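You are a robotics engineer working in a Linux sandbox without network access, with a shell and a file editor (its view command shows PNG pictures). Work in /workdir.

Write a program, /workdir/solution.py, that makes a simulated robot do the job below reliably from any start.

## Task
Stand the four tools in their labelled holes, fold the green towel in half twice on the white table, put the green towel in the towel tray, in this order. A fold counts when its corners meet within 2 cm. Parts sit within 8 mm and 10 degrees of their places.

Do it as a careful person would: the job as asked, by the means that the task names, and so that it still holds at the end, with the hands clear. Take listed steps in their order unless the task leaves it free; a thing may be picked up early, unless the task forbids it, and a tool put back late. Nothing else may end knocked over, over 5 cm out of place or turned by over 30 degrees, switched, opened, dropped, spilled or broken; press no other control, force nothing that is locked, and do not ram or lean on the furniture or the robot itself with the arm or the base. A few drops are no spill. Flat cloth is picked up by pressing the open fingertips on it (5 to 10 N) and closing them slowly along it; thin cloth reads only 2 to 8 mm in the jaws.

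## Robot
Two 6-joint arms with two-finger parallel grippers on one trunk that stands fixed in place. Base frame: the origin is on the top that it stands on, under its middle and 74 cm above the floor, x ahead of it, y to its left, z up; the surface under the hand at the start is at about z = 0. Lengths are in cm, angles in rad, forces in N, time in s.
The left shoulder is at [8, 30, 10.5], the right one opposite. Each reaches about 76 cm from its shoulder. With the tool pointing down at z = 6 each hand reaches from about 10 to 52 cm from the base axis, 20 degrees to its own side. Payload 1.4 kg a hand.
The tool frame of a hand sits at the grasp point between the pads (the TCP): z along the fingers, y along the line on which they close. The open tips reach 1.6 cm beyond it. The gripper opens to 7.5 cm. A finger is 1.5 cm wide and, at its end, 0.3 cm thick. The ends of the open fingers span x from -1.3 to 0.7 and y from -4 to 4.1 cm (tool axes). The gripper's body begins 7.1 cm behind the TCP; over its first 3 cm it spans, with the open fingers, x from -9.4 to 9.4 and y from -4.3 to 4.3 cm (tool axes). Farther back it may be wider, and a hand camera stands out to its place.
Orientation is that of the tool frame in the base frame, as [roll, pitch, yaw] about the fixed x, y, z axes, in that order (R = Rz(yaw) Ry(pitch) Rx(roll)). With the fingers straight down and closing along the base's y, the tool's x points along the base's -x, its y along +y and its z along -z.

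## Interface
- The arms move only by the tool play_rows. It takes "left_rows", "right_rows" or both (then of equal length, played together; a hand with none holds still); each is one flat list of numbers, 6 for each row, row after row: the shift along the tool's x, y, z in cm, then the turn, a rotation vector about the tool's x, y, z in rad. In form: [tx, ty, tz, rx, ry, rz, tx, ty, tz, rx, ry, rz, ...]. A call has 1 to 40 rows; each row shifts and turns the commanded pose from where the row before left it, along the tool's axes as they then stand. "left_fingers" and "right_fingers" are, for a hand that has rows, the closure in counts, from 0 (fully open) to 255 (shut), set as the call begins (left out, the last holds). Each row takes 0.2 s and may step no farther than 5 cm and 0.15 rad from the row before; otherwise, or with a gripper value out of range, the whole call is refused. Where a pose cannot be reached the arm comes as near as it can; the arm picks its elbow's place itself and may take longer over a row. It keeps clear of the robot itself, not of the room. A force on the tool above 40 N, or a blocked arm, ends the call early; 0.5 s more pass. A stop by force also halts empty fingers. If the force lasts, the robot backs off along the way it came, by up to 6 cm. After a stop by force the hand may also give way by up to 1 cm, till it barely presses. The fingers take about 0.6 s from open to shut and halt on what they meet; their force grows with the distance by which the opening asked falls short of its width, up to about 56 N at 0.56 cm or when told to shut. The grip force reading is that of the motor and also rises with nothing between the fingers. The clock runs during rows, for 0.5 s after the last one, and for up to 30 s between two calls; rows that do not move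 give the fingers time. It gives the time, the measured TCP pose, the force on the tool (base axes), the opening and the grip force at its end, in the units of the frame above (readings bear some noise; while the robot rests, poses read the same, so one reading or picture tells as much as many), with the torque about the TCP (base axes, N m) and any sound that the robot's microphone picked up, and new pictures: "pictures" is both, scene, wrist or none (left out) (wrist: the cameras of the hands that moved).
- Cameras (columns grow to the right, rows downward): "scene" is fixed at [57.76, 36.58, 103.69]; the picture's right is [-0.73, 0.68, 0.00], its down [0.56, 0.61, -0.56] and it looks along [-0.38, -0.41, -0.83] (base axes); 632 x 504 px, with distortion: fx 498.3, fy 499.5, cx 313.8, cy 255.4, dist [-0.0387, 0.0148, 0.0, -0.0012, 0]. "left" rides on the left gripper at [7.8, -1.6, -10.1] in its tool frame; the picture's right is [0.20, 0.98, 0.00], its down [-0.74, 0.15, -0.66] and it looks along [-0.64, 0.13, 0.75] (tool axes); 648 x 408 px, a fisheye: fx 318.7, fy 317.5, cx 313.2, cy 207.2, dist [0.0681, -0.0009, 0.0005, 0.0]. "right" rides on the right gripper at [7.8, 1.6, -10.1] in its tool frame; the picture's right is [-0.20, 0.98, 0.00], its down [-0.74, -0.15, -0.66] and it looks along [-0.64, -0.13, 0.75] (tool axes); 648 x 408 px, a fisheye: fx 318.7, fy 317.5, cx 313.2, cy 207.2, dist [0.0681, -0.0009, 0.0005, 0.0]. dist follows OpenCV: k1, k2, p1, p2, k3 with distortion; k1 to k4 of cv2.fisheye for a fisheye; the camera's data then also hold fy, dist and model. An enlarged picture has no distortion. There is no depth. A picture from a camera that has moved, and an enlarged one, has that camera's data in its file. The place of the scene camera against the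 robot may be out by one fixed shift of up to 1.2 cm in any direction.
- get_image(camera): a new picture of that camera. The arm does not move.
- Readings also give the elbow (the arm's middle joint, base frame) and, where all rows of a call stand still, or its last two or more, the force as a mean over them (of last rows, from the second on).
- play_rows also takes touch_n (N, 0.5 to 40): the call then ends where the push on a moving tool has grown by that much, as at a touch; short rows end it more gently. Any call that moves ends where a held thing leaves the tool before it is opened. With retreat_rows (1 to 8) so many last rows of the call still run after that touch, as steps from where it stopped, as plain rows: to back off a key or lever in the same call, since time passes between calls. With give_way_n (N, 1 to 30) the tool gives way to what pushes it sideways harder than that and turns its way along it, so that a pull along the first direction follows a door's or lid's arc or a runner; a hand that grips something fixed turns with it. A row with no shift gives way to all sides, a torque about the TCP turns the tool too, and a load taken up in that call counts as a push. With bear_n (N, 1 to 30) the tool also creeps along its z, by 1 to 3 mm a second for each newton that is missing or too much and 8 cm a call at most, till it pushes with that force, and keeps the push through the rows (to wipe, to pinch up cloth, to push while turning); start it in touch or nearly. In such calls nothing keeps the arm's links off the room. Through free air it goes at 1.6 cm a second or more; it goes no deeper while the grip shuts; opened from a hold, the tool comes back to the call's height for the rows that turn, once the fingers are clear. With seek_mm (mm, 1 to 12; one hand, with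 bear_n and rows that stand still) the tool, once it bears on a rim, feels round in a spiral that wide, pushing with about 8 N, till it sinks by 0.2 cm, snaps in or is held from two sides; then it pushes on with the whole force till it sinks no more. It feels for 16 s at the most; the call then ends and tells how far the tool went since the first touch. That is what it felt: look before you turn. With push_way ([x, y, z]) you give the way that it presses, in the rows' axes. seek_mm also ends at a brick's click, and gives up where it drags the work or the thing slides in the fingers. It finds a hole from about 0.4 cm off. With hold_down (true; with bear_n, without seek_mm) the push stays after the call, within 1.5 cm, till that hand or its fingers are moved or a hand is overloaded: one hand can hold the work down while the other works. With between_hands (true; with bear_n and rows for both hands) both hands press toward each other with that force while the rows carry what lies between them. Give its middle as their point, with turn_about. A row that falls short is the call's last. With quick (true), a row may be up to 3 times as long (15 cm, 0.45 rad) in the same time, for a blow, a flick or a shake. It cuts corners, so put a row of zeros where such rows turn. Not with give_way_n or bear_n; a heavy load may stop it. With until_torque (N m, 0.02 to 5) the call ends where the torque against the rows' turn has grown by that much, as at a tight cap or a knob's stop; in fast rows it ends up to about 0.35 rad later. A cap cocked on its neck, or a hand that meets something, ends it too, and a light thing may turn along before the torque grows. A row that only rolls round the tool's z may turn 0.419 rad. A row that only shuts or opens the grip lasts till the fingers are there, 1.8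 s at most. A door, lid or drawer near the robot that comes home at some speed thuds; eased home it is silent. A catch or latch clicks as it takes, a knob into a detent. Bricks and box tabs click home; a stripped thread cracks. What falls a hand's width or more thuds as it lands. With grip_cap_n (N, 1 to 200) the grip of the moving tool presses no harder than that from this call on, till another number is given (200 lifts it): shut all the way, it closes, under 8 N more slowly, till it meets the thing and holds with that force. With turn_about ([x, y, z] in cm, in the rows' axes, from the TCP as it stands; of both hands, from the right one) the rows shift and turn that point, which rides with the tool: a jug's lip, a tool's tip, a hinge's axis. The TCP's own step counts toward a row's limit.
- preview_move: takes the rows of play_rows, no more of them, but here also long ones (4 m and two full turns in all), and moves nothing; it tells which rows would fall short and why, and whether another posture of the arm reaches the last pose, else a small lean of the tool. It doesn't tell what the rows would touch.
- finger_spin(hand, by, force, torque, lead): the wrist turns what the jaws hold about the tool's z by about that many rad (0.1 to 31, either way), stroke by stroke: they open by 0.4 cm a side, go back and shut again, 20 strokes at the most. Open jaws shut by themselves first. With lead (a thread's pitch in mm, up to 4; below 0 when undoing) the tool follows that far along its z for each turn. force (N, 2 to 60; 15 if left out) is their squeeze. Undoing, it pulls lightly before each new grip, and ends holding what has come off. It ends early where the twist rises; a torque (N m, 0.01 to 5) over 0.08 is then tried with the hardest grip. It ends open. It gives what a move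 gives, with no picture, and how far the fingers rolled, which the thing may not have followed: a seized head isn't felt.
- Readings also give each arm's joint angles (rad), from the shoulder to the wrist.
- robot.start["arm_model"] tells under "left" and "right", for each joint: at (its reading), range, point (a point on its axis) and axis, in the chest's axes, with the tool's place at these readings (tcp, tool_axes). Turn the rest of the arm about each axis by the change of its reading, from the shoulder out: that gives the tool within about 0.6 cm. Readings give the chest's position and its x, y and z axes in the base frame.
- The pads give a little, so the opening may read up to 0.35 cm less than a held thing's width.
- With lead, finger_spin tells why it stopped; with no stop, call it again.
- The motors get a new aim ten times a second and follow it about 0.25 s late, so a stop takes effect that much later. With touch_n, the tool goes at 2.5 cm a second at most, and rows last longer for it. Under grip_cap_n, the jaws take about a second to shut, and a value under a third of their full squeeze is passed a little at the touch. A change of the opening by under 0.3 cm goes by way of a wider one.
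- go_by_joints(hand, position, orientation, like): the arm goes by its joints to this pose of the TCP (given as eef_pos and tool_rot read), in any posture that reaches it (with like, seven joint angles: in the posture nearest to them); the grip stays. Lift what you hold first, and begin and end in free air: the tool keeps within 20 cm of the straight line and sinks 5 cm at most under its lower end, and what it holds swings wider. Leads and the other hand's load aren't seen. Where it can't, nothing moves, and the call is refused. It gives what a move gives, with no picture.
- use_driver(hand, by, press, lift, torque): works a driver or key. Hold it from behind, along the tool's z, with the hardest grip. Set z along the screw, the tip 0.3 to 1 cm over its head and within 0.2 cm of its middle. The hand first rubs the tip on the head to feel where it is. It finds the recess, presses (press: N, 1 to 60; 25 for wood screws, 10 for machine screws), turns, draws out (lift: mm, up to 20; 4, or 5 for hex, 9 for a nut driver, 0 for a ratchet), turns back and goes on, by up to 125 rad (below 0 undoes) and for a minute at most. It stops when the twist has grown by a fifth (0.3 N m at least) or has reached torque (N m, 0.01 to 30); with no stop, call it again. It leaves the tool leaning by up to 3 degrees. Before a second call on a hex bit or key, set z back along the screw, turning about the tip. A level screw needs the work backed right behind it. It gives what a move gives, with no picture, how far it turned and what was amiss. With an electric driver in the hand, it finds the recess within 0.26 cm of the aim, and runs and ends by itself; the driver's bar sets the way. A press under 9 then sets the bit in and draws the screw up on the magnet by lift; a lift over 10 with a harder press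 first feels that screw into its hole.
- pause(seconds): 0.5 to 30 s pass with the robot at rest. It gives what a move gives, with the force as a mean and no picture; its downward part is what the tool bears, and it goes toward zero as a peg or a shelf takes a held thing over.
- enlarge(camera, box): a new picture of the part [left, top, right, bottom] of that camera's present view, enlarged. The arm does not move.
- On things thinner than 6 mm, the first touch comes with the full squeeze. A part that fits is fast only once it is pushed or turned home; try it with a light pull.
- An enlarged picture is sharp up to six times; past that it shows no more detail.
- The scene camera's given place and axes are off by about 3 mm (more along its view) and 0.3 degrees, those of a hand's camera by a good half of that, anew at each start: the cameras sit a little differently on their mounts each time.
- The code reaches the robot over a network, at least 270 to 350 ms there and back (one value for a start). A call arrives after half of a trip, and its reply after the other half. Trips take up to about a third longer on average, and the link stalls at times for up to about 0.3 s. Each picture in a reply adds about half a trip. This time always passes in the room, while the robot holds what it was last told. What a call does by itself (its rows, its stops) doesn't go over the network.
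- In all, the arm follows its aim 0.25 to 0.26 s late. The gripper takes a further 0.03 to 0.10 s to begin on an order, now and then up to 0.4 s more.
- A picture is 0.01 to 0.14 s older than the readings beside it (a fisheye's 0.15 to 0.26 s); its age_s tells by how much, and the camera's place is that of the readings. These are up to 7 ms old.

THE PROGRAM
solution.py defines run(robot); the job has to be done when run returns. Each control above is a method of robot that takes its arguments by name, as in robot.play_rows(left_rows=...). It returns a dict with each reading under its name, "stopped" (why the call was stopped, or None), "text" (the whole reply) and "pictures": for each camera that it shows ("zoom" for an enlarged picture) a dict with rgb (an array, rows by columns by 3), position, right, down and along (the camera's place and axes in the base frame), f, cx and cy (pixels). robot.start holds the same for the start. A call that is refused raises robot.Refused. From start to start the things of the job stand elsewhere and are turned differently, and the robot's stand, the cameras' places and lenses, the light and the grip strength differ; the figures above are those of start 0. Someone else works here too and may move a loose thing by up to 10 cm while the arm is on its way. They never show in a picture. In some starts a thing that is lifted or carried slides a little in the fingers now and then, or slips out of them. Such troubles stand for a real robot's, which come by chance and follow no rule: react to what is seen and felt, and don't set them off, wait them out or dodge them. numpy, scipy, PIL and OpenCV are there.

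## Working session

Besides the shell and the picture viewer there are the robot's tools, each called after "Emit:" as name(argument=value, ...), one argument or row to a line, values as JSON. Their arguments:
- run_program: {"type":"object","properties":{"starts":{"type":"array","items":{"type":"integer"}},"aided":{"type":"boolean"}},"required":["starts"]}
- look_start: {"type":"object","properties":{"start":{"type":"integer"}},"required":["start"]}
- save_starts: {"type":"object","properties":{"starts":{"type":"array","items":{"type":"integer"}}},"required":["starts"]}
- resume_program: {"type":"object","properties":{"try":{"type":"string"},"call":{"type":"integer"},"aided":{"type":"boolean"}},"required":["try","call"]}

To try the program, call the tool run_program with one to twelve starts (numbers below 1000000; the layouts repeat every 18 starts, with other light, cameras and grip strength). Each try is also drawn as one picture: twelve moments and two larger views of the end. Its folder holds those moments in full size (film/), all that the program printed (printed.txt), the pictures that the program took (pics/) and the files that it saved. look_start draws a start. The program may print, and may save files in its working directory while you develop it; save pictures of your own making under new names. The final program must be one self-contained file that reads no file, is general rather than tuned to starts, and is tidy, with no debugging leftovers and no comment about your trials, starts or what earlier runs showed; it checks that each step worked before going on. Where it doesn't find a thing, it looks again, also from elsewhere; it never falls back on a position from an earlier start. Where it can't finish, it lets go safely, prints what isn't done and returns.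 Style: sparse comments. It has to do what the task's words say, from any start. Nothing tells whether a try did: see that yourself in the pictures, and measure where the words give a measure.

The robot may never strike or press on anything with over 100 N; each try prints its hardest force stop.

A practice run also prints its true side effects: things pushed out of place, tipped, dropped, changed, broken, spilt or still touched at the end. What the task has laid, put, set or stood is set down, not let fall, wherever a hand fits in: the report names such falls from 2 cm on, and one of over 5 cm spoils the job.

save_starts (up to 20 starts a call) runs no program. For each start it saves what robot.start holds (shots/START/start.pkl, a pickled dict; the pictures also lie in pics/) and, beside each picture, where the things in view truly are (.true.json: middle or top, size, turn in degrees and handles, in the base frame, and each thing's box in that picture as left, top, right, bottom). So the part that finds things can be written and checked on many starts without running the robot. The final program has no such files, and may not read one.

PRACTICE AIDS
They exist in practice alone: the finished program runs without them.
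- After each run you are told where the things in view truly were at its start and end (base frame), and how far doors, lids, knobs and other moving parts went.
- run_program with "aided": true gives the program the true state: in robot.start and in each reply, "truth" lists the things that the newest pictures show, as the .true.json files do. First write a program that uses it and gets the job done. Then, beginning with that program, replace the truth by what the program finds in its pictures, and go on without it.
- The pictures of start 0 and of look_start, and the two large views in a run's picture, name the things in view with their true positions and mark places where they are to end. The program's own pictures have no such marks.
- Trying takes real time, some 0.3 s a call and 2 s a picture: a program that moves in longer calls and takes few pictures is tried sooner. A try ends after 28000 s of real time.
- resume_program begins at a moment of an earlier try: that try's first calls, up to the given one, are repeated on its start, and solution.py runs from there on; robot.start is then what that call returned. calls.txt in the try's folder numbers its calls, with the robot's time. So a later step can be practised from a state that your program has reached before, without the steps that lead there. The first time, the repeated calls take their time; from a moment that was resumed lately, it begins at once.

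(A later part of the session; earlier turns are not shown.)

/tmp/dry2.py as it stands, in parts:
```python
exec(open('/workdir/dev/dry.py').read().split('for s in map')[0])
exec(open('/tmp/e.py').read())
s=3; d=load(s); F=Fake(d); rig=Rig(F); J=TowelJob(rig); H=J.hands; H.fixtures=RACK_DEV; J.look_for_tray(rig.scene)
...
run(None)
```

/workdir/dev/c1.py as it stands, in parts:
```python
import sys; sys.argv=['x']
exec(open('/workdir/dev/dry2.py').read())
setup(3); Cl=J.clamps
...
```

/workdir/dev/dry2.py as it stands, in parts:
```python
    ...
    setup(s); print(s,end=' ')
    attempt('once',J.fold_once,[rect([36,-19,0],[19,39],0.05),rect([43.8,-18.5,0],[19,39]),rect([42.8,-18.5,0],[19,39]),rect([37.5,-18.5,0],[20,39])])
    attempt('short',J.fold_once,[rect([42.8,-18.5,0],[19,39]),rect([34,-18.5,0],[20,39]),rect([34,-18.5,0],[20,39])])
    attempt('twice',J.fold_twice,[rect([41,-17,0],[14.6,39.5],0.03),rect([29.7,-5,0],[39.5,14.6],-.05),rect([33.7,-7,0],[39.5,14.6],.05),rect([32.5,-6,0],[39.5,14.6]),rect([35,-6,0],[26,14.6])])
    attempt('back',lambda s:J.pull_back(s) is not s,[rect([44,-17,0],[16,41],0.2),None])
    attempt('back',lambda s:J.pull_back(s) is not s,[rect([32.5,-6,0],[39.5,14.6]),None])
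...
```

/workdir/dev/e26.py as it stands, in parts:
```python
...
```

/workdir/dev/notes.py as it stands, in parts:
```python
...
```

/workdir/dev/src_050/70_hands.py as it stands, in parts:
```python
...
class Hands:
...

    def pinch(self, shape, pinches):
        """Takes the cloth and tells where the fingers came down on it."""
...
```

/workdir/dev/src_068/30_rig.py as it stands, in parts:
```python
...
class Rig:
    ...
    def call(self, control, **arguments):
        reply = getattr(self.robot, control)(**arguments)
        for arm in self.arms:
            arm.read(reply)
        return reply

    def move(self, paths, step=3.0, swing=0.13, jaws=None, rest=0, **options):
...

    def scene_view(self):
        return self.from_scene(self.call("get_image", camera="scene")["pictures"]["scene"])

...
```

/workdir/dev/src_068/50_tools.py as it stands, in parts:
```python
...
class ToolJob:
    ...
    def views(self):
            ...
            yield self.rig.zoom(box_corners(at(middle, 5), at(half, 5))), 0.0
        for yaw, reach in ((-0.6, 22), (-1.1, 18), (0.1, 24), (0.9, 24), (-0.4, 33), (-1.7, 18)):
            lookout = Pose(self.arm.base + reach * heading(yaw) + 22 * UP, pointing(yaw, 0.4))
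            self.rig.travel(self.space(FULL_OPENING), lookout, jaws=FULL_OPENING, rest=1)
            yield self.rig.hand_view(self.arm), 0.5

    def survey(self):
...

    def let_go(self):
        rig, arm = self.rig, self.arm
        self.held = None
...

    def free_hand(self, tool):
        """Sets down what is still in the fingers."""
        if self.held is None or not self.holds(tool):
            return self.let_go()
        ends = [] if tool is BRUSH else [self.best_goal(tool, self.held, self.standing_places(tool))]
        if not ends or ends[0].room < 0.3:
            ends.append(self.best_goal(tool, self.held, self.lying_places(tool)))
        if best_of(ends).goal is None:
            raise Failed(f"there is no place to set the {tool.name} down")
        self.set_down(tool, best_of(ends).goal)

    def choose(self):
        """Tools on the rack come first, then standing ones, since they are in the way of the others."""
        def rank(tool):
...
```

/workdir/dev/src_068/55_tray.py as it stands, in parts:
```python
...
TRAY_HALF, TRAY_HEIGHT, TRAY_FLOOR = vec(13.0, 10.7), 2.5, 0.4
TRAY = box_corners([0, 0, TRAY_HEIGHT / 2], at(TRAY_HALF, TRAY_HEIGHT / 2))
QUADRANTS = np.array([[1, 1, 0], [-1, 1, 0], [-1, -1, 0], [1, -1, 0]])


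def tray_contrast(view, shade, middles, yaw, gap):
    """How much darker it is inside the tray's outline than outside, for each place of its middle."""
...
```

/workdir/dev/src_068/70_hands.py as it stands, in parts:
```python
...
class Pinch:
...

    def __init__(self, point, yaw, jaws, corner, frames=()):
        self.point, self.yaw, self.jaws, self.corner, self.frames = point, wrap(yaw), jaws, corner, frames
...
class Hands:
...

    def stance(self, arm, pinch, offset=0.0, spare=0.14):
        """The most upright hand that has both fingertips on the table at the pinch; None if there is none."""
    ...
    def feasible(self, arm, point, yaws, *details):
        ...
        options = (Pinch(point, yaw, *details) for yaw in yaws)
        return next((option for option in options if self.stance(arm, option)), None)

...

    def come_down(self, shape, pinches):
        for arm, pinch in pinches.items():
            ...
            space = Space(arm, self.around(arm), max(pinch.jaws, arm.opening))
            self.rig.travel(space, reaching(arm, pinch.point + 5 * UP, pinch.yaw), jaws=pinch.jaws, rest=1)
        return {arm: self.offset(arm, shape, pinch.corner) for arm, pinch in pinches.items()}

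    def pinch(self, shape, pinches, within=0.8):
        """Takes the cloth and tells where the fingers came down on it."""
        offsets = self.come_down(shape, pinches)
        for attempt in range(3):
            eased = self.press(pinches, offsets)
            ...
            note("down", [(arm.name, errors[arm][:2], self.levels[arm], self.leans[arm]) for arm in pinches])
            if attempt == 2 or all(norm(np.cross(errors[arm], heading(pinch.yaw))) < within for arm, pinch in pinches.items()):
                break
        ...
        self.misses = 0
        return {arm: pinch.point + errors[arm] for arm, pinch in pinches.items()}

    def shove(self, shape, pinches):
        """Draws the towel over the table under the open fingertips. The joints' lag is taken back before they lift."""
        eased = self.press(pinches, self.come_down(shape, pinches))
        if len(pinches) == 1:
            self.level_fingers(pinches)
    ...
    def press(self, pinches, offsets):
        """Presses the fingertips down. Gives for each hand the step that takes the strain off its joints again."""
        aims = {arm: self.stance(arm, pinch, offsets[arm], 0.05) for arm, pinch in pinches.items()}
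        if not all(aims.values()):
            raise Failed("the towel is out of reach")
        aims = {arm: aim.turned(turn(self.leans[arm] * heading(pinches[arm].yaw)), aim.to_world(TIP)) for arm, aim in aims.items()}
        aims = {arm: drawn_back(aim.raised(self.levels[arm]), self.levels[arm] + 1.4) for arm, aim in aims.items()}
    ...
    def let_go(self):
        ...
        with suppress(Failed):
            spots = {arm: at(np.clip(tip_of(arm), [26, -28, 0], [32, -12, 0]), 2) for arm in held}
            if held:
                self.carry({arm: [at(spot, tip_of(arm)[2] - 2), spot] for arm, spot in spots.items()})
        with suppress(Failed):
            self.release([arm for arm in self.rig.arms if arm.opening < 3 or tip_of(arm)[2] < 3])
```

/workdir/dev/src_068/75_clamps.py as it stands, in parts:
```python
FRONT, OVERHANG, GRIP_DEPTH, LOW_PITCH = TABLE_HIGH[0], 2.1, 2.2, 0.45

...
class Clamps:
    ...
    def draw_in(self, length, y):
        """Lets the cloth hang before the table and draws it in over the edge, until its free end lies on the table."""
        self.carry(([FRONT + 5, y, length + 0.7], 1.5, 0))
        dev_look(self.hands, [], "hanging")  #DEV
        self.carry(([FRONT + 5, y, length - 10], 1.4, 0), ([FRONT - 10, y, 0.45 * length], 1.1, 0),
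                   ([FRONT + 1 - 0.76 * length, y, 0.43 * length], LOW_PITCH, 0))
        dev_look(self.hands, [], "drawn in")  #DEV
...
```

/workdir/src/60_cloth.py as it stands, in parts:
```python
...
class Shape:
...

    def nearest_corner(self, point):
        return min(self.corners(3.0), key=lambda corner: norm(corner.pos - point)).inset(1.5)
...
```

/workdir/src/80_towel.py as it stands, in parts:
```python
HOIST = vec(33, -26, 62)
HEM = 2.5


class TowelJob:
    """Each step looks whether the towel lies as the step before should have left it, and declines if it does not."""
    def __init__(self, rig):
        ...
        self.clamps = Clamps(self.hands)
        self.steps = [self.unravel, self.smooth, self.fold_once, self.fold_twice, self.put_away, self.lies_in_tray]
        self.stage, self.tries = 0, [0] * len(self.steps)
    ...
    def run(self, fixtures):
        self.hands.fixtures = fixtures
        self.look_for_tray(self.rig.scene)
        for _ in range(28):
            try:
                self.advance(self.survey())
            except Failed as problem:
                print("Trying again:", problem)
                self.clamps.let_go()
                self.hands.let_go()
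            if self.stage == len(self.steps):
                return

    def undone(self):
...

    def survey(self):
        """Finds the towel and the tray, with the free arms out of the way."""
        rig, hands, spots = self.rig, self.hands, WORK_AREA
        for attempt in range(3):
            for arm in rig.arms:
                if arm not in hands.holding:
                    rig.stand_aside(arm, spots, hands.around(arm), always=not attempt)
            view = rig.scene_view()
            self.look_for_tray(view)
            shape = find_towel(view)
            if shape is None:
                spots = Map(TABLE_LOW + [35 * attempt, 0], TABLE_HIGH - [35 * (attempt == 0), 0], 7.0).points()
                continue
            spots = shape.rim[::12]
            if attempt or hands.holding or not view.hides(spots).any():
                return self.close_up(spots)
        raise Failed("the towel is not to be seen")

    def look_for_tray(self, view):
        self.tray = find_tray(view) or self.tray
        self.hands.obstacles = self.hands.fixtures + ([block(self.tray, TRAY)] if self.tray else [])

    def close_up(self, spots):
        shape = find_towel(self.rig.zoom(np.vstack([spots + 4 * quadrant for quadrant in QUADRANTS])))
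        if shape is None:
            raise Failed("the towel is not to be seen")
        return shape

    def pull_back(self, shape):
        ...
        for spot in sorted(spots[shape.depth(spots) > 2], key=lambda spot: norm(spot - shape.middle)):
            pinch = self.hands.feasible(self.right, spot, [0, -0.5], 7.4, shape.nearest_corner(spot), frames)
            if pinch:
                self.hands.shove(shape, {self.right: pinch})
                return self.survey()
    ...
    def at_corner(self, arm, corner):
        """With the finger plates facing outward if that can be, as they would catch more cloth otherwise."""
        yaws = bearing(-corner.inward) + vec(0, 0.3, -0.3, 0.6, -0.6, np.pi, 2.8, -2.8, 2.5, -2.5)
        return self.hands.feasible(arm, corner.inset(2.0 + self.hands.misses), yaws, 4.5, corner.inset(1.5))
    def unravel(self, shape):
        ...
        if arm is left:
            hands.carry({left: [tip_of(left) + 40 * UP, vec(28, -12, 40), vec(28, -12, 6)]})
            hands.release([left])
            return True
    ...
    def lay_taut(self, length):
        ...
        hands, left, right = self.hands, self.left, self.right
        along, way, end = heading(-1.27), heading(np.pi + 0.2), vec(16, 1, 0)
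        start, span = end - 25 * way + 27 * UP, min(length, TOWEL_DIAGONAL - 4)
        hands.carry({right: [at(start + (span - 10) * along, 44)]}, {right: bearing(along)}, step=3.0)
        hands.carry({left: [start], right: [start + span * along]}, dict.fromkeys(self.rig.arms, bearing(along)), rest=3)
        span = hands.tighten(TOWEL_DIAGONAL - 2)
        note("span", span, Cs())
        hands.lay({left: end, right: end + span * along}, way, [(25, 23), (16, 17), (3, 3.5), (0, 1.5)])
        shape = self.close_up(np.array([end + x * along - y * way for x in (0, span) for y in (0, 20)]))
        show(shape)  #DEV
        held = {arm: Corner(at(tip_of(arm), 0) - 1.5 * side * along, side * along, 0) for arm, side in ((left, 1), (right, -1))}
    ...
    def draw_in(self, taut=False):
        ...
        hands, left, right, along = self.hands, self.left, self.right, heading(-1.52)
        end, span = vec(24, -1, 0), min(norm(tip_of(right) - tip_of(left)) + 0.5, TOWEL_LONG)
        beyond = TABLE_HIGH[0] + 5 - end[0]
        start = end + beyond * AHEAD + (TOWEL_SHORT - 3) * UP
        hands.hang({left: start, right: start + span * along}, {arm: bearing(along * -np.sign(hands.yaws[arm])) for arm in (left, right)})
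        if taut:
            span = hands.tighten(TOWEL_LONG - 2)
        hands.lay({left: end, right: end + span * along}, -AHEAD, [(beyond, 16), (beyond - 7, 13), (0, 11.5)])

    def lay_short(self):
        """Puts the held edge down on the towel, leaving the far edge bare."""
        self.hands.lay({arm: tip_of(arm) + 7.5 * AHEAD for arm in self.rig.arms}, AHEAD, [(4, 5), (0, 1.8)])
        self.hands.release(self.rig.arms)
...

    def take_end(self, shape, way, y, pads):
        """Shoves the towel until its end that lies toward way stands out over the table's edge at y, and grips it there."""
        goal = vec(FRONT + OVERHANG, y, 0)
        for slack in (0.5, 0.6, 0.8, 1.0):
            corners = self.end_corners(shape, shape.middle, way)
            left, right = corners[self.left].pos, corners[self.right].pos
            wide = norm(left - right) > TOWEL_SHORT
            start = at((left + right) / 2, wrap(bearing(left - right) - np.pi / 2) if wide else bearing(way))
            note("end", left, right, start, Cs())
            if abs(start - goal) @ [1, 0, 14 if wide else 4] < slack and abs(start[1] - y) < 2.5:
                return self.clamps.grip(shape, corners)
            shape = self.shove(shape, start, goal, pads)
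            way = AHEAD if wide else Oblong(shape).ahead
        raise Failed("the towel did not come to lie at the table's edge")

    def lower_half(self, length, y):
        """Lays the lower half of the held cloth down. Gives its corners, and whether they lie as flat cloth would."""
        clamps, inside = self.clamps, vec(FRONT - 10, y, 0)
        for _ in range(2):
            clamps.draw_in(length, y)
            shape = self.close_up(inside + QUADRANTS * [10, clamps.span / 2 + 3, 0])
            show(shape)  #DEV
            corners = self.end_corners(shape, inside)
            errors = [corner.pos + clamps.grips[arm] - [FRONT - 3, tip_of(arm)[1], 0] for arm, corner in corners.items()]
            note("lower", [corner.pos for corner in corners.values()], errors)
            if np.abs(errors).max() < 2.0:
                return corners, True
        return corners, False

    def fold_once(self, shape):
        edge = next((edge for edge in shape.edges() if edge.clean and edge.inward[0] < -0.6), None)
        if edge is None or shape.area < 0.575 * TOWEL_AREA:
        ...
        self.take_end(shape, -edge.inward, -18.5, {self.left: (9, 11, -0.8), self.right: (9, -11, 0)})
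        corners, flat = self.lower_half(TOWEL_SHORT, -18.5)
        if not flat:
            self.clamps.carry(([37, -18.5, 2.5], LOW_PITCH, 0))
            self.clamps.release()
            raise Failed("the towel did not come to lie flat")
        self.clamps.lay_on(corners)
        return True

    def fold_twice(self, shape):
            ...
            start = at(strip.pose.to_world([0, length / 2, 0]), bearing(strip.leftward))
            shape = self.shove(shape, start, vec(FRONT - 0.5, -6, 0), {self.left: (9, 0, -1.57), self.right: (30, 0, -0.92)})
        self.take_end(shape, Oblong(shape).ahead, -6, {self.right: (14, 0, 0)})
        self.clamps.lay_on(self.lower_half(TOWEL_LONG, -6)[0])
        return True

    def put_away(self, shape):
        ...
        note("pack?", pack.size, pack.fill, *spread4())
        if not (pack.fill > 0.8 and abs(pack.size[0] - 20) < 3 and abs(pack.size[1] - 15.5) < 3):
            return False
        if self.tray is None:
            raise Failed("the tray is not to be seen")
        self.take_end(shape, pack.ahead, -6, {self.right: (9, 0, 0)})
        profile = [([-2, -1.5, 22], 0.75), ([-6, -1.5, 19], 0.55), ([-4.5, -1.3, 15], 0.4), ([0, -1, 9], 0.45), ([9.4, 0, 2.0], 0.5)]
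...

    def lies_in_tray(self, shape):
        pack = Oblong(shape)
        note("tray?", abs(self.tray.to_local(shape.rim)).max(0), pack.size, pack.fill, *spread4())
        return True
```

```bash
cd /workdir && python3 - <<'E'
exec(open('/workdir/dev/ed.py').read())
# rig
sub('30_rig.py','''        reply = getattr(self.robot, control)(**arguments)
''','''        try:
            reply = getattr(self.robot, control)(**arguments)
        except self.robot.Refused as refusal:
            raise Failed(refusal) from refusal
''','''    def scene_view(self):
''','''    def look_around(self, arm, obstacles):
        """The hand's pictures from several places over the table."""
        for yaw, reach in ((-0.6, 22), (-1.1, 18), (0.1, 24), (0.9, 24), (-0.4, 33), (-1.7, 18)):
            lookout = Pose(arm.base + reach * heading(yaw) + 22 * UP, pointing(yaw, 0.4))
            with suppress(Failed):
                if on_table(lookout.pos):
                    self.travel(Space(arm, obstacles), lookout, jaws=FULL_OPENING, rest=1)
                    yield self.hand_view(arm)

    def scene_view(self):
''')
sub('50_tools.py','''        for yaw, reach in ((-0.6, 22), (-1.1, 18), (0.1, 24), (0.9, 24), (-0.4, 33), (-1.7, 18)):
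            lookout = Pose(self.arm.base + reach * heading(yaw) + 22 * UP, pointing(yaw, 0.4))
            self.rig.travel(self.space(FULL_OPENING), lookout, jaws=FULL_OPENING, rest=1)
            yield self.rig.hand_view(self.arm), 0.5
''','''        for view in self.rig.look_around(self.arm, self.obstacles()):
            yield view, 0.5
''')
setdef('50_tools.py','free_hand','''
    def free_hand(self, tool):
        """Sets down what is still in the fingers: on a free spot or, failing that, right where it is."""
        if self.held is not None and self.holds(tool):
            ends = [] if tool is BRUSH else [self.best_goal(tool, self.held, self.standing_places(tool))]
            if not ends or ends[0].room < 0.3:
                ends.append(self.best_goal(tool, self.held, self.lying_places(tool)))
            with suppress(Failed):
                if best_of(ends).goal is not None:
                    return self.set_down(tool, best_of(ends).goal)
            self.rig.go(self.arm, self.arm.pose.raised(-self.arm.pose.pos[2]), step=0.4, touch_n=4)
        self.let_go()
''')
# hands
sub('70_hands.py','''            self.rig.travel(space, reaching(arm, pinch.point + 5 * UP, pinch.yaw), jaws=pinch.jaws, rest=1)
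        return {arm: self.offset(arm, shape, pinch.corner) for arm, pinch in pinches.items()}
''','''            self.rig.travel(space, reaching(arm, pinch.point + 5 * UP, pinch.yaw), jaws=pinch.jaws, rest=1)
''','''        """Takes the cloth and tells where the fingers came down on it."""
        offsets = self.come_down(shape, pinches)
''','''        self.come_down(pinches)
        offsets = {arm: self.offset(arm, shape, pinch.corner) for arm, pinch in pinches.items()}
''','def come_down(self, shape, pinches):','def come_down(self, pinches):',
'def pinch(self, shape, pinches, within=0.8):','def pinch(self, shape, pinches):','< within for arm','< 0.8 for arm',
'''        return {arm: pinch.point + errors[arm] for arm, pinch in pinches.items()}
''','',
'def shove(self, shape, pinches):','def shove(self, pinches):',
'''        eased = self.press(pinches, self.come_down(shape, pinches))
''','''        self.come_down(pinches)
        eased = self.press(pinches, dict.fromkeys(pinches, 0.0))
''',
'''        aims = {arm: self.stance(arm, pinch, offsets[arm], 0.05) for arm, pinch in pinches.items()}
''','''        aims = {arm: next(filter(None, (self.stance(arm, pinch, part * offsets[arm], 0.05) for part in np.linspace(1, 0, 8))), None)
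                for arm, pinch in pinches.items()}
''','def __init__(self, point, yaw, jaws, corner, frames=()):','def __init__(self, point, yaw, jaws, corner=None, frames=()):',
'''            spots = {arm: at(np.clip(tip_of(arm), [26, -28, 0], [32, -12, 0]), 2) for arm in held}
            if held:
                self.carry({arm: [at(spot, tip_of(arm)[2] - 2), spot] for arm, spot in spots.items()})
''','''            if held:
                self.heap_up(held)
''','''    def let_go(self):
''','''    def heap_up(self, arms):
        """Lifts the towel over the middle of the table and lowers it there."""
        self.carry({arm: [vec(28, 8 * arm.side - 20, height) for height in (42, 2)] for arm in arms})

    def let_go(self):
''')
# clamps
sub('75_clamps.py','TABLE_HIGH[0], 2.1, 2.2, 0.45','TABLE_HIGH[0], 2.35, 2.2, 0.45',
'[FRONT + 5, y, length + 0.7], 1.5, 0))','[FRONT + 14 - 0.23 * length, y, min(length + 3, 39.3)], 1.5, 0))',
'FRONT + 1 - 0.76 * length','FRONT - 14.5 - 0.36 * length')
# tray
sub('55_tray.py','''TRAY = box_corners([0, 0, TRAY_HEIGHT / 2], at(TRAY_HALF, TRAY_HEIGHT / 2))
''','','''def tray_contrast(''','''def tray_walls(tray):
    corners = tray.to_world(QUADRANTS * at(TRAY_HALF - 0.8, 0) + TRAY_HEIGHT / 2 * UP)
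    return [rod(a, b, TRAY_HEIGHT / 2) for a, b in zip(corners, np.roll(corners, 1, 0))]


def tray_contrast(''')
# towel
sub('80_towel.py','[block(self.tray, TRAY)] if','tray_walls(self.tray) if',
'7.4, shape.nearest_corner(spot), frames)\n            if pinch:\n                self.hands.shove(shape, {self.right: pinch})','7.4, None, frames)\n            if pinch:\n                self.hands.shove({self.right: pinch})',
'''            hands.carry({left: [tip_of(left) + 40 * UP, vec(28, -12, 40), vec(28, -12, 6)]})
''','''            hands.carry({left: [tip_of(left) + 35 * UP]})
            hands.heap_up([left])
''','''        along, way, end = heading(-1.27), heading(np.pi + 0.2), vec(16, 1, 0)
        start, span = end - 25 * way + 27 * UP, min(length, TOWEL_DIAGONAL - 4)
        hands.carry({right: [at(start + (span - 10) * along, 44)]}, {right: bearing(along)}, step=3.0)
        hands.carry({left: [start], right: [start + span * along]}, dict.fromkeys(self.rig.arms, bearing(along)), rest=3)
''','''        start, end, span = vec(FRONT + 4, 4, 27), vec(16, 1, 0), min(length, TOWEL_DIAGONAL - 4)
        abreast, along = heading(-1.54), heading(-1.27)
        hands.carry({right: [vec(FRONT, 15 - span, 44)]}, {right: bearing(along)}, step=3.0)
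        hands.carry({left: [start], right: [start + span * abreast]}, dict.fromkeys(self.rig.arms, bearing(along)), rest=3)
''','''        hands.lay({left: end, right: end + span * along}, way, [(25, 23), (16, 17), (3, 3.5), (0, 1.5)])
        shape = self.close_up(np.array([end + x * along - y * way for x in (0, span) for y in (0, 20)]))
''','''        hands.lay({left: end, right: end + span * along}, [(1, 16), (0.75, 13), (0.2, 9), (0.06, 3.5), (0, 1.5)])
        shape = self.close_up(np.array([end + x * along + y * np.cross(UP, along) for x in (0, span) for y in (0, 20)]))
''','''        end, span = vec(24, -1, 0), min(norm(tip_of(right) - tip_of(left)) + 0.5, TOWEL_LONG)
        beyond = TABLE_HIGH[0] + 5 - end[0]
        start = end + beyond * AHEAD + (TOWEL_SHORT - 3) * UP
''','''        start, end = vec(FRONT + 5, -1, TOWEL_SHORT - 3), vec(24, -1, 0)
        span = min(norm(tip_of(right) - tip_of(left)) + 0.5, TOWEL_LONG)
''','-AHEAD, [(beyond, 16), (beyond - 7, 13), (0, 11.5)])','[(1, 16), (0.77, 13), (0, 11.5)])',
'for arm in self.rig.arms}, AHEAD, [(4, 5), (0, 1.8)])','for arm in self.rig.arms}, [(0.53, 5), (0, 1.8)])',
'shape = self.shove(shape, start, vec(FRONT - 0.5, -6, 0),','shape = self.shove(start, vec(FRONT - 1, -6, 0),',
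'''        corners, flat = self.lower_half(TOWEL_SHORT, -18.5)
        if not flat:
            self.clamps.carry(([37, -18.5, 2.5], LOW_PITCH, 0))
            self.clamps.release()
            raise Failed("the towel did not come to lie flat")
        self.clamps.lay_on(corners)
''','''        self.clamps.lay_on(self.lower_half(TOWEL_SHORT, -18.5))
''','''        self.clamps.lay_on(self.lower_half(TOWEL_LONG, -6)[0])
''','''        self.clamps.lay_on({arm: corner.moved([0, -CURL, 0]) for arm, corner in self.lower_half(TOWEL_LONG, -6).items()})
''','HEM = 2.5\n','HEM = 2.5\n# What loose corners fall short by, having been bent by the fingers.\nCURL = 0.4\n',
'pack.fill > 0.8 and abs(pack.size[0] - 20) < 3 and abs(pack.size[1] - 15.5) < 3','pack.fill > 0.93 and 18.3 < pack.size[0] < 21.3 and 13.9 < pack.size[1] < 16.5')
setdef('70_hands.py','lay','''
    def lay(self, ends, profile):
        """Draws the hanging cloth to the ends; the profile gives shares of the way still to go, and heights."""
        self.carry({arm: [at(end + part * (tip_of(arm) - end), self.levels[arm] + height) for part, height in profile]
                    for arm, end in ends.items()}, step=1.6, rest=1)
''')
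setdef('60_cloth.py','nearest_corner','')
setdef('80_towel.py','shove','''
    def shove(self, start, goal, pads):
        """Shoves the towel from start to goal, each given as x, y and yaw, and finds it again.

        The pads tell each hand where to press: how far behind start, how far to its left, and at which yaw."""
        frames = [Pose(at(step, 0), turn(step[2] * UP)) for step in np.linspace(start, goal, int(abs(start[2]) / 0.13) + 2)]
        self.hands.shove({arm: Pinch(frames[0].to_world([-back, aside, 0]), start[2] + yaw, 7.4, frames=frames)
                          for arm, (back, aside, yaw) in pads.items()})
        return self.survey()
''')
setdef('80_towel.py','take_end','''
    def take_end(self, shape, way, y, pads):
        """Shoves the towel until its end that lies toward way stands out over the table's edge at y, and grips it there.

        A short shove would be lost in the soft joints, so each try starts from well behind the edge."""
        forward = False
        for _ in range(8):
            corners = self.end_corners(shape, shape.middle, way)
            left, right = corners[self.left].pos, corners[self.right].pos
            wide, yaw = norm(left - right) > TOWEL_SHORT, wrap(bearing(left - right) - np.pi / 2)
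            start = at((left + right) / 2, yaw if wide else (yaw + bearing(way)) / 2)
            least, most = sorted((left[0] - FRONT, right[0] - FRONT))
            note("end", left, right, start, Cs())
            if forward and least > OVERHANG - 0.85 and most < OVERHANG + 0.75 and abs(start[1] - y) < 2.5:
                return self.clamps.grip(shape, corners)
            forward = most < 0.3
            shape = self.shove(start, vec(FRONT + (OVERHANG if forward else -2.5), y, 0), pads)
            way = AHEAD if wide else Oblong(shape).ahead
        raise Failed("the towel did not come to lie at the table's edge")
''')
setdef('80_towel.py','lower_half','''
    def lower_half(self, length, y):
        """Lays the lower half of the held cloth down, anew if it lies askew or tucked under, and gives its corners."""
        clamps, inside = self.clamps, vec(FRONT - 12, y, 0)
        for _ in range(3):
            clamps.draw_in(length, y)
            shape = self.close_up(inside + QUADRANTS * [11, clamps.span / 2 + 3, 0])
            show(shape)  #DEV
            corners = self.end_corners(shape, inside)
            places = np.array([corner.pos for corner in corners.values()])
            askew = np.mean(list(clamps.over(corners, 0, 0).values()), 0)[1] - clamps.middle()[1]
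            note("lower", list(places), askew, shape.depth(places))
            if abs(askew) < 2.2 and abs(places[:, 0] + 3.5 - FRONT).max() < 4 and shape.depth(places).min() > -1:
                break
        return corners
''')
setdef('80_towel.py','survey','''
    def survey(self):
        """Finds the towel and the tray, with the arms out of the way."""
        rig, spots = self.rig, WORK_AREA
        for attempt in range(3):
            for arm in rig.arms:
                rig.stand_aside(arm, spots, self.hands.around(arm), always=not attempt)
            view = rig.scene_view()
            self.look_for_tray(view)
            shape = find_towel(view)
            if shape is None:
                spots = Map(TABLE_LOW + [35 * attempt, 0], TABLE_HIGH - [35 * (attempt == 0), 0], 7.0).points()
                continue
            spots = shape.rim[::12]
            if attempt or not view.hides(spots).any():
                return self.close_up(spots)
        return self.search(find_towel, "towel")

    def search(self, finder, name):
        """Looks with the hands' cameras for what the scene camera does not show."""
        for arm in self.rig.arms:
            found = next(filter(None, map(finder, self.rig.look_around(arm, self.hands.around(arm)))), None)
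            self.rig.stand_aside(arm, WORK_AREA, self.hands.around(arm), always=True)
            if found:
                return found
        raise Failed(f"the {name} is not to be seen")
''')
sub('80_towel.py','''        if self.tray is None:
            raise Failed("the tray is not to be seen")
''','','''        self.look_for_tray(self.rig.scene)
        for _ in range(28):
            try:
                self.advance(self.survey())
            except Failed as problem:
                print("Trying again:", problem)
                self.clamps.let_go()
                self.hands.let_go()
            if self.stage == len(self.steps):
                return
''','''        self.tray = find_tray(self.rig.scene) or find_tray(self.rig.scene_view()) or self.search(find_tray, "tray")
        setbacks = 0
        for _ in range(45):
            try:
                self.advance(self.survey())
                setbacks = 0
            except Failed as problem:
                print("Trying again:", problem)
                self.clamps.let_go()
                self.hands.let_go()
                setbacks += 1
            if self.stage == len(self.steps) or setbacks == 12:
                return
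''','self.hands.fixtures + (tray_walls(self.tray) if self.tray else [])','self.hands.fixtures + tray_walls(self.tray)')
setdef('80_towel.py','lies_in_tray','''
    def lies_in_tray(self, shape):
        pack, reach = Oblong(shape), abs(self.tray.to_local(shape.rim)).max(0)[:2]
        note("tray?", reach, pack.size, pack.fill, *spread4())
        return all(reach < TRAY_HALF + 1.5) and pack.fill > 0.85 and 17 < pack.size[0] < 22.5 and 13 < pack.size[1] < 19
''')
E
grep -h "tray?" runs/06[6-8]_*/notes.txt | cut -c1-100; sed -n 1,40p dev/dry.py; sed -n 1,58p src/10_camera.py | grep -n "def project" -A22
```

```text
[146 961s] tray? [12.05  7.99  0.  ] [20.09 15.54  0.  ] 0.979 rel [[-0.5, 0.5, -0.2], [-0.6, 0.4, -
[454 950s] tray? [10.56  8.41  0.  ] [19.59 15.4   0.  ] 0.952 rel [[-0.1, 0.0, -0.0], [0.3, -0.2, 0
[382 800s] tray? [9.83 9.21 0.  ] [18.95 17.92  0.  ] 0.936 rel [[-0.1, -0.8, -0.1], [-0.1, -0.3, 0.
[595 1247s] tray? [11.01 12.44  0.  ] [21.6  18.42  0.  ] 0.924 rel [[1.1, 2.1, -0.4], [1.7, -4.2, 0
exec(open('/workdir/dev/lib.py').read())
exec(open('/workdir/dev/log.py').read().replace("_note = note","_note = lambda *a: None"))
def rect(c,size,ang=0):
    l=Pose(c,turn(UP*ang)).to_local(TABLE.points()); return Shape(rig.scene,(abs(l[:,:2])<np.array(size)/2).all(1).reshape(TABLE.xy.shape[:2]))
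EMPTY=-1
def note(*a): pass
for s in map(int,sys.argv[1:]):
    d=load(s); F=Fake(d); rig=Rig(F); J=TowelJob(rig); H=J.hands; H.fixtures=RACK_DEV; t=truth(s)["tray"]; J.tray=Pose(at(t["top"],0),turn(UP*wrap(np.radians(t["yaw"]-90),np.pi))); J.look_for_tray(rig.scene)
    H.check_hold=lambda:0; H.level_fingers=lambda a:0; H.offset=lambda *a: np.zeros(3)
    L,R=rig.arms
    def aside():
        for a in rig.arms: rig.stand_aside(a,WORK_AREA,H.around(a),always=True)
    class V: pass
    def hv(a):
        v=V(); v.pos=a.pose.to_world([7.8,-1.6,-10.1]); return v
    rig.hand_view=hv
    lowest_ray=lambda v,p:(T+(p-HOIST)-v.pos)/norm((T-v.pos)[:2])
    def attempt(name,f):
        aside(); F.worst=9; F.rows=0
        try: r=f()
        except Failed as e: r=e; H.let_go()
        print(s,name,r,round(F.worst,2),F.rows,end=' | ')
    def crown(k):
        al,w,e=heading(-1.27),heading(0.2),vec(16,1,0); a=e-1.5*al; b=e+46*al; c=a+k*al+23*heading(.3)
        m=np.zeros(TABLE.xy.shape[:2],np.uint8); cv2.fillConvexPoly(m,TABLE.cells(np.array([a,b,c]))[:,::-1].astype(np.int32),1); return Shape(rig.scene,m>0)
    for off in ([(-8,-3,-45),(7,3,-46),(-3,7,-47),(0,-3,-28)] if s==int(sys.argv[1]) else []):
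        T=HOIST+off; J.close_up=lambda sp: crown(16.3 if off[0]<0 else 31.7); attempt('diag',lambda:J.unravel(rect([27,-10,0],[12,20])))
    J.tries=[1]*6
    attempt('smooth',lambda:J.smooth(rect([30,-17,0],[22,39],0.3)))
27:    def project(self, points):
28-        c = (np.asarray(points, float) - self.pos) @ self.rot
29-        if self.fisheye:
30-            r = np.maximum(np.linalg.norm(c[..., :2], axis=-1, keepdims=True), 1e-9)
31-            angle = np.arctan2(r, c[..., 2:])
32-            xy = c[..., :2] / r * angle * self.fisheye_gain(angle)
33-        else:
34-            xy = self.bend(c[..., :2] / np.maximum(c[..., 2:], 1e-3))
35-        return xy * self.focal + self.centre
36-
37-    def rays(self, pixels):
38-        seen = (np.asarray(pixels, float) - self.centre) / self.focal
39-        if self.fisheye:
40-            angle = r = np.maximum(np.linalg.norm(seen, axis=-1, keepdims=True), 1e-9)
41-            for _ in range(8):
42-                angle = r / self.fisheye_gain(angle)
43-            c = np.concatenate([seen / r * np.sin(angle), np.cos(angle)], -1)
44-        else:
45-            xy = seen
46-            for _ in range(6):
47-                xy = xy + seen - self.bend(xy)
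48-            c = unit(np.concatenate([xy, np.ones_like(xy[..., :1])], -1))
49-        return c @ self.rot.T
```

```bash
cd /workdir && python3 dev/lm.py 4 380 68_79 319 382 68_76 368 454 68_80 628 738 68_72 550 457; python3 dev/notes.py 68 79 340 382 200 | grep -v "lag\|match"
```

```text
342 felt left 0.236 0.1 [51.22 2.31 -0.06]
351 felt right -0.256 0.1 [ 51.63 -15.3 -0.56]
357 around [[51.2,-1.7,-0.1],[51.6,-11.3,-0.6]] [[50.7,-13.8,0.1],[51.0,-13.6,0.3],[51.9,-12.3,0.1],[51.8,-12.8,0.7]]
359 gripped [0.29,0.33] [[ 0.43,-4.09, 0.24],[-0.45, 3.03,-0.26]] 8.579
361 clamped [[51.9,-2.2,0.5],[51.8,-10.8,0.4]] [[51.1,-12.4,1.7],[51.5,-12.2,1.7],[52.4,-11.0,0.8],[52.7,-11.5,1.4]]
363 tray [27.4 21.2 0. ] 0.12 [27.2,21.5,0.4]
363 hanging [] [[43.3,-12.3,22.1],[43.5,-12.1,22.2],[44.9,-10.9,22.0],[44.7,-11.4,22.7]]
367 in [[36.3,26.7,2.7],[37.4,18.1,2.2]] [[36.3,16.5,3.2],[36.5,16.7,3.3],[37.6,18.1,2.8],[37.7,17.6,3.4]]
372 opened [[36.4,29.7,8.2],[37.6,15.1,7.4]] [[37.5,15.4,0.5],[37.5,15.9,0.7],[37.6,16.9,0.6],[37.7,16.7,0.8]]
375 patting [[36.5,27.7,1.3],[37.7,17.4,1.4]] [[37.5,15.4,0.5],[37.5,15.9,0.7],[37.7,16.9,0.6],[37.7,16.7,0.7]]
378 patted [[36.3,27.6,6.7],[37.7,17.2,6.0]] [[37.5,15.3,0.5],[37.5,15.8,0.7],[37.6,16.9,0.6],[37.7,16.6,0.8]]
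382 318 [[19.6,12.2],110,[37.3,15.4],125,[35.3,30.9],95,[17.9,26.9],103] [[37.5,15.3,0.5],[37.5,15.8,0.7],[37.6,16.9,0.6],[37.7,16.6,0.8]],0.27,4.1
382 tray? [9.83 9.21 0. ] [18.95 17.92 0. ] 0.936 rel [[-0.1,-0.8,-0.1],[-0.1,-0.3,0.1],[0.0,0.8,-0.0],[0.1,0.5,0.2]] max 1.6 1.6
END rel [[-0.1,-0.8,-0.1],[-0.1,-0.3,0.1],[0.0,0.8,-0.0],[0.1,0.5,0.2]] max 1.6 1.6 real time 1222 cpu 37
```

View /workdir/v/m.png

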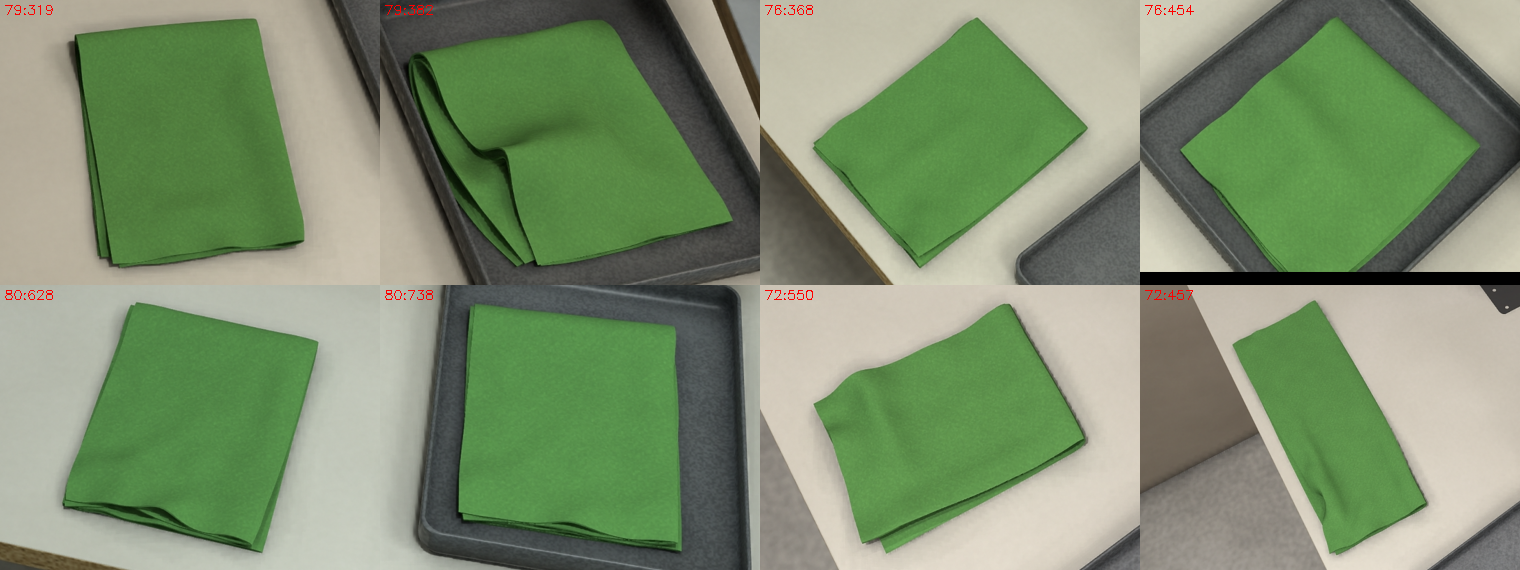

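```bash
cd /workdir && python3 - <<'E'
s=open('dev/dry2.py').read()
a=s.index("    attempt('once'"); b=s.index("    attempt('back'")
s=s[:a]+'''    for e in (43,49.5): attempt('once',J.fold_once,[rect([36,-19,0],[19,39],0.05),rect([43.8,-18.5,0],[19,39]),rect([38,-18.5,0],[19,39]),rect([42.8,-18.5,0],[19,39]),rect([e-10,-18.5,0],[20,39])])
    for e in (35.5,42): attempt('twice',J.fold_twice,[rect([e,-17-3*(s%2),0],[14.6,39.5],0.07*(-1)**(s//2)),rect([29.2,-5,0],[39.5,14.6],-.05),rect([33.7,-7,0],[39.5,14.6],.05),rect([27.7,-7,0],[39.5,14.6],.05),rect([32.5,-6,0],[39.5,14.6]),rect([34,-6,0],[26,14.6])])
'''+s[b:]
open('dev/dry2.py','w').write(s)
E
tail -8 dev/dry.py; (python3 dev/dry2.py 3 4 > /tmp/d1.txt 2>&1 &  python3 dev/dry.py 3 2>&1 | tail -12; wait; cat /tmp/d1.txt)
```

```text
        print(s,name,r,round(F.worst,2),F.rows,end=' | ')
    def crown(k):
        al,w,e=heading(-1.27),heading(0.2),vec(16,1,0); a=e-1.5*al; b=e+46*al; c=a+k*al+23*heading(.3)
        m=np.zeros(TABLE.xy.shape[:2],np.uint8); cv2.fillConvexPoly(m,TABLE.cells(np.array([a,b,c]))[:,::-1].astype(np.int32),1); return Shape(rig.scene,m>0)
    for off in ([(-8,-3,-45),(7,3,-46),(-3,7,-47),(0,-3,-28)] if s==int(sys.argv[1]) else []):
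        T=HOIST+off; J.close_up=lambda sp: crown(16.3 if off[0]<0 else 31.7); attempt('diag',lambda:J.unravel(rect([27,-10,0],[12,20])))
    J.tries=[1]*6
    attempt('smooth',lambda:J.smooth(rect([30,-17,0],[22,39],0.3)))
3 diag True -0.2 512 | 3 diag True 0.06 312 | 3 diag True -0.24 516 | 3 diag True 0.05 395 | 3 smooth True 0.06 271 | 3 once True 0.06 806 rim 1.4 leave_flat<lay_on gap 6.5 come_down<shove | once True 0.06 820 rim 1.5 carry<draw_in gap 6.7 come_down<shove | twice True 0.08 874 rim 1.7 carry<draw_in gap 3.5 shove<shove | twice (Failed('the towel is out of reach'), ['shove', 'shove', 'press'], None, None, None) 0.15 41 rim 8.3 come_down<shove gap 7.4 come_down<shove | back True 0.16 80 rim 99.0 come_down<shove gap 37.3 lift<shove | back True 0.16 79 rim 9.3 press<shove gap 24.9 come_down<shove | letgo [ 30.05 -18.55   8.96] 0.06 272 rim 1.3 carry<<lambda> gap 30.4 grip<<lambda> | letgo [30. -6.  9.] 0.16 301 rim 1.6 carry<<lambda> gap 6.0 grip<<lambda> | put True 0.08 444 rim 0.5 leave_flat<put_away gap 6.4 grip<take_end | 
4 once True 0.06 811 rim 0.1 leave_flat<lay_on gap 6.7 come_down<shove | once True 0.06 820 rim 1.9 leave_flat<lay_on gap 6.7 come_down<shove | twice True 0.06 876 rim 1.4 leave_flat<lay_on gap 3.2 shove<shove | twice True 0.08 896 rim 1.4 leave_flat<lay_on gap 4.1 shove<shove | back True 0.16 80 rim 99.0 leave_flat<lay_on gap 39.5 lift<shove | back True 0.16 79 rim 6.2 press<shove gap 27.2 lift<shove | letgo [ 30.05 -18.55   8.96] 0.06 274 rim 1.7 stay<release gap 30.4 grip<<lambda> | letgo [30. -6.  9.] 0.16 299 rim 1.7 stay<release gap 6.0 grip<<lambda> | put True 0.08 435 rim 0.5 leave_flat<put_away gap 6.4 grip<take_end | 
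```

```bash
cd /workdir && python3 - <<'E'
exec(open('/workdir/dev/ed.py').read())
sub('70_hands.py','def stance(self, arm, pinch, offset=0.0, spare=0.14):','def stance(self, arm, pinch, offset=0.0, spare=0.05):',
'if self.stance(arm, option)), None)','if self.stance(arm, option, spare=0.05 if option.frames else 0.14)), None)',
'part * offsets[arm], 0.05)','part * offsets[arm])',
'''np.linspace(1, 0, 8))), None)
''','''np.linspace(1, 0, 8))))
''','''        if not all(aims.values()):
            raise Failed("the towel is out of reach")
''','')
sub('80_towel.py','''        self.hands.shove({arm: Pinch(frames[0].to_world([-back, aside, 0]), start[2] + yaw, 7.4, frames=frames)
                          for arm, (back, aside, yaw) in pads.items()})
''','''        pinches = {arm: self.hands.feasible(arm, frames[0].to_world([-back, aside, 0]), start[2] + yaw + SWERVES, 7.4, None, frames)
                   for arm, (back, aside, yaw) in pads.items()}
        if not all(pinches.values()):
            raise Failed("the towel is out of reach")
        self.hands.shove(pinches)
''','vec(0, 0.3, -0.3, 0.6, -0.6, np.pi, 2.8, -2.8, 2.5, -2.5)','np.r_[SWERVES, SWERVES + np.pi]','HEM = 2.5\n','SWERVES = vec(0, 0.3, -0.3, 0.6, -0.6)\nHEM = 2.5\n')
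E
cat > dev/c7.py <<'E'
import sys; sys.argv=['x']
exec(open('/workdir/dev/dry2.py').read())
setup(4); H.shove=lambda p:0; J.survey=lambda:0
for ang in (-0.1,0.1):
  for y in (-22,-20,-18,-15):
    o=''
    for x in (34,36,38,40,42,44):
        p=Pose([x,y,0],turn(ang*UP)); start=at(p.to_world([0,19.7,0]),np.pi/2+ang)
        try: J.shove(start,vec(FRONT-1,-6,0),{J.left:(9,0,-1.57),J.right:(30,0,-0.92)}); o+=' ok'
        except Failed: o+=' --'
    print(ang,y,o)
E
python3 dev/c7.py
```

```text
-0.1 -22  ok ok ok ok ok --
-0.1 -20  ok ok ok ok ok ok
-0.1 -18  ok ok ok ok ok ok
-0.1 -15  ok ok ok ok ok ok
0.1 -22  ok ok ok ok ok --
0.1 -20  ok ok ok ok ok ok
0.1 -18  ok ok ok ok ok ok
0.1 -15  ok ok ok ok ok ok
```

```bash
cd /workdir && echo "MAX_HUNTS = 6; MAX_REAL = 1800; VERBOSE = False" > dev/e26.py && python3 build.py dev dev/e26.py
```

```text
(no output)
```

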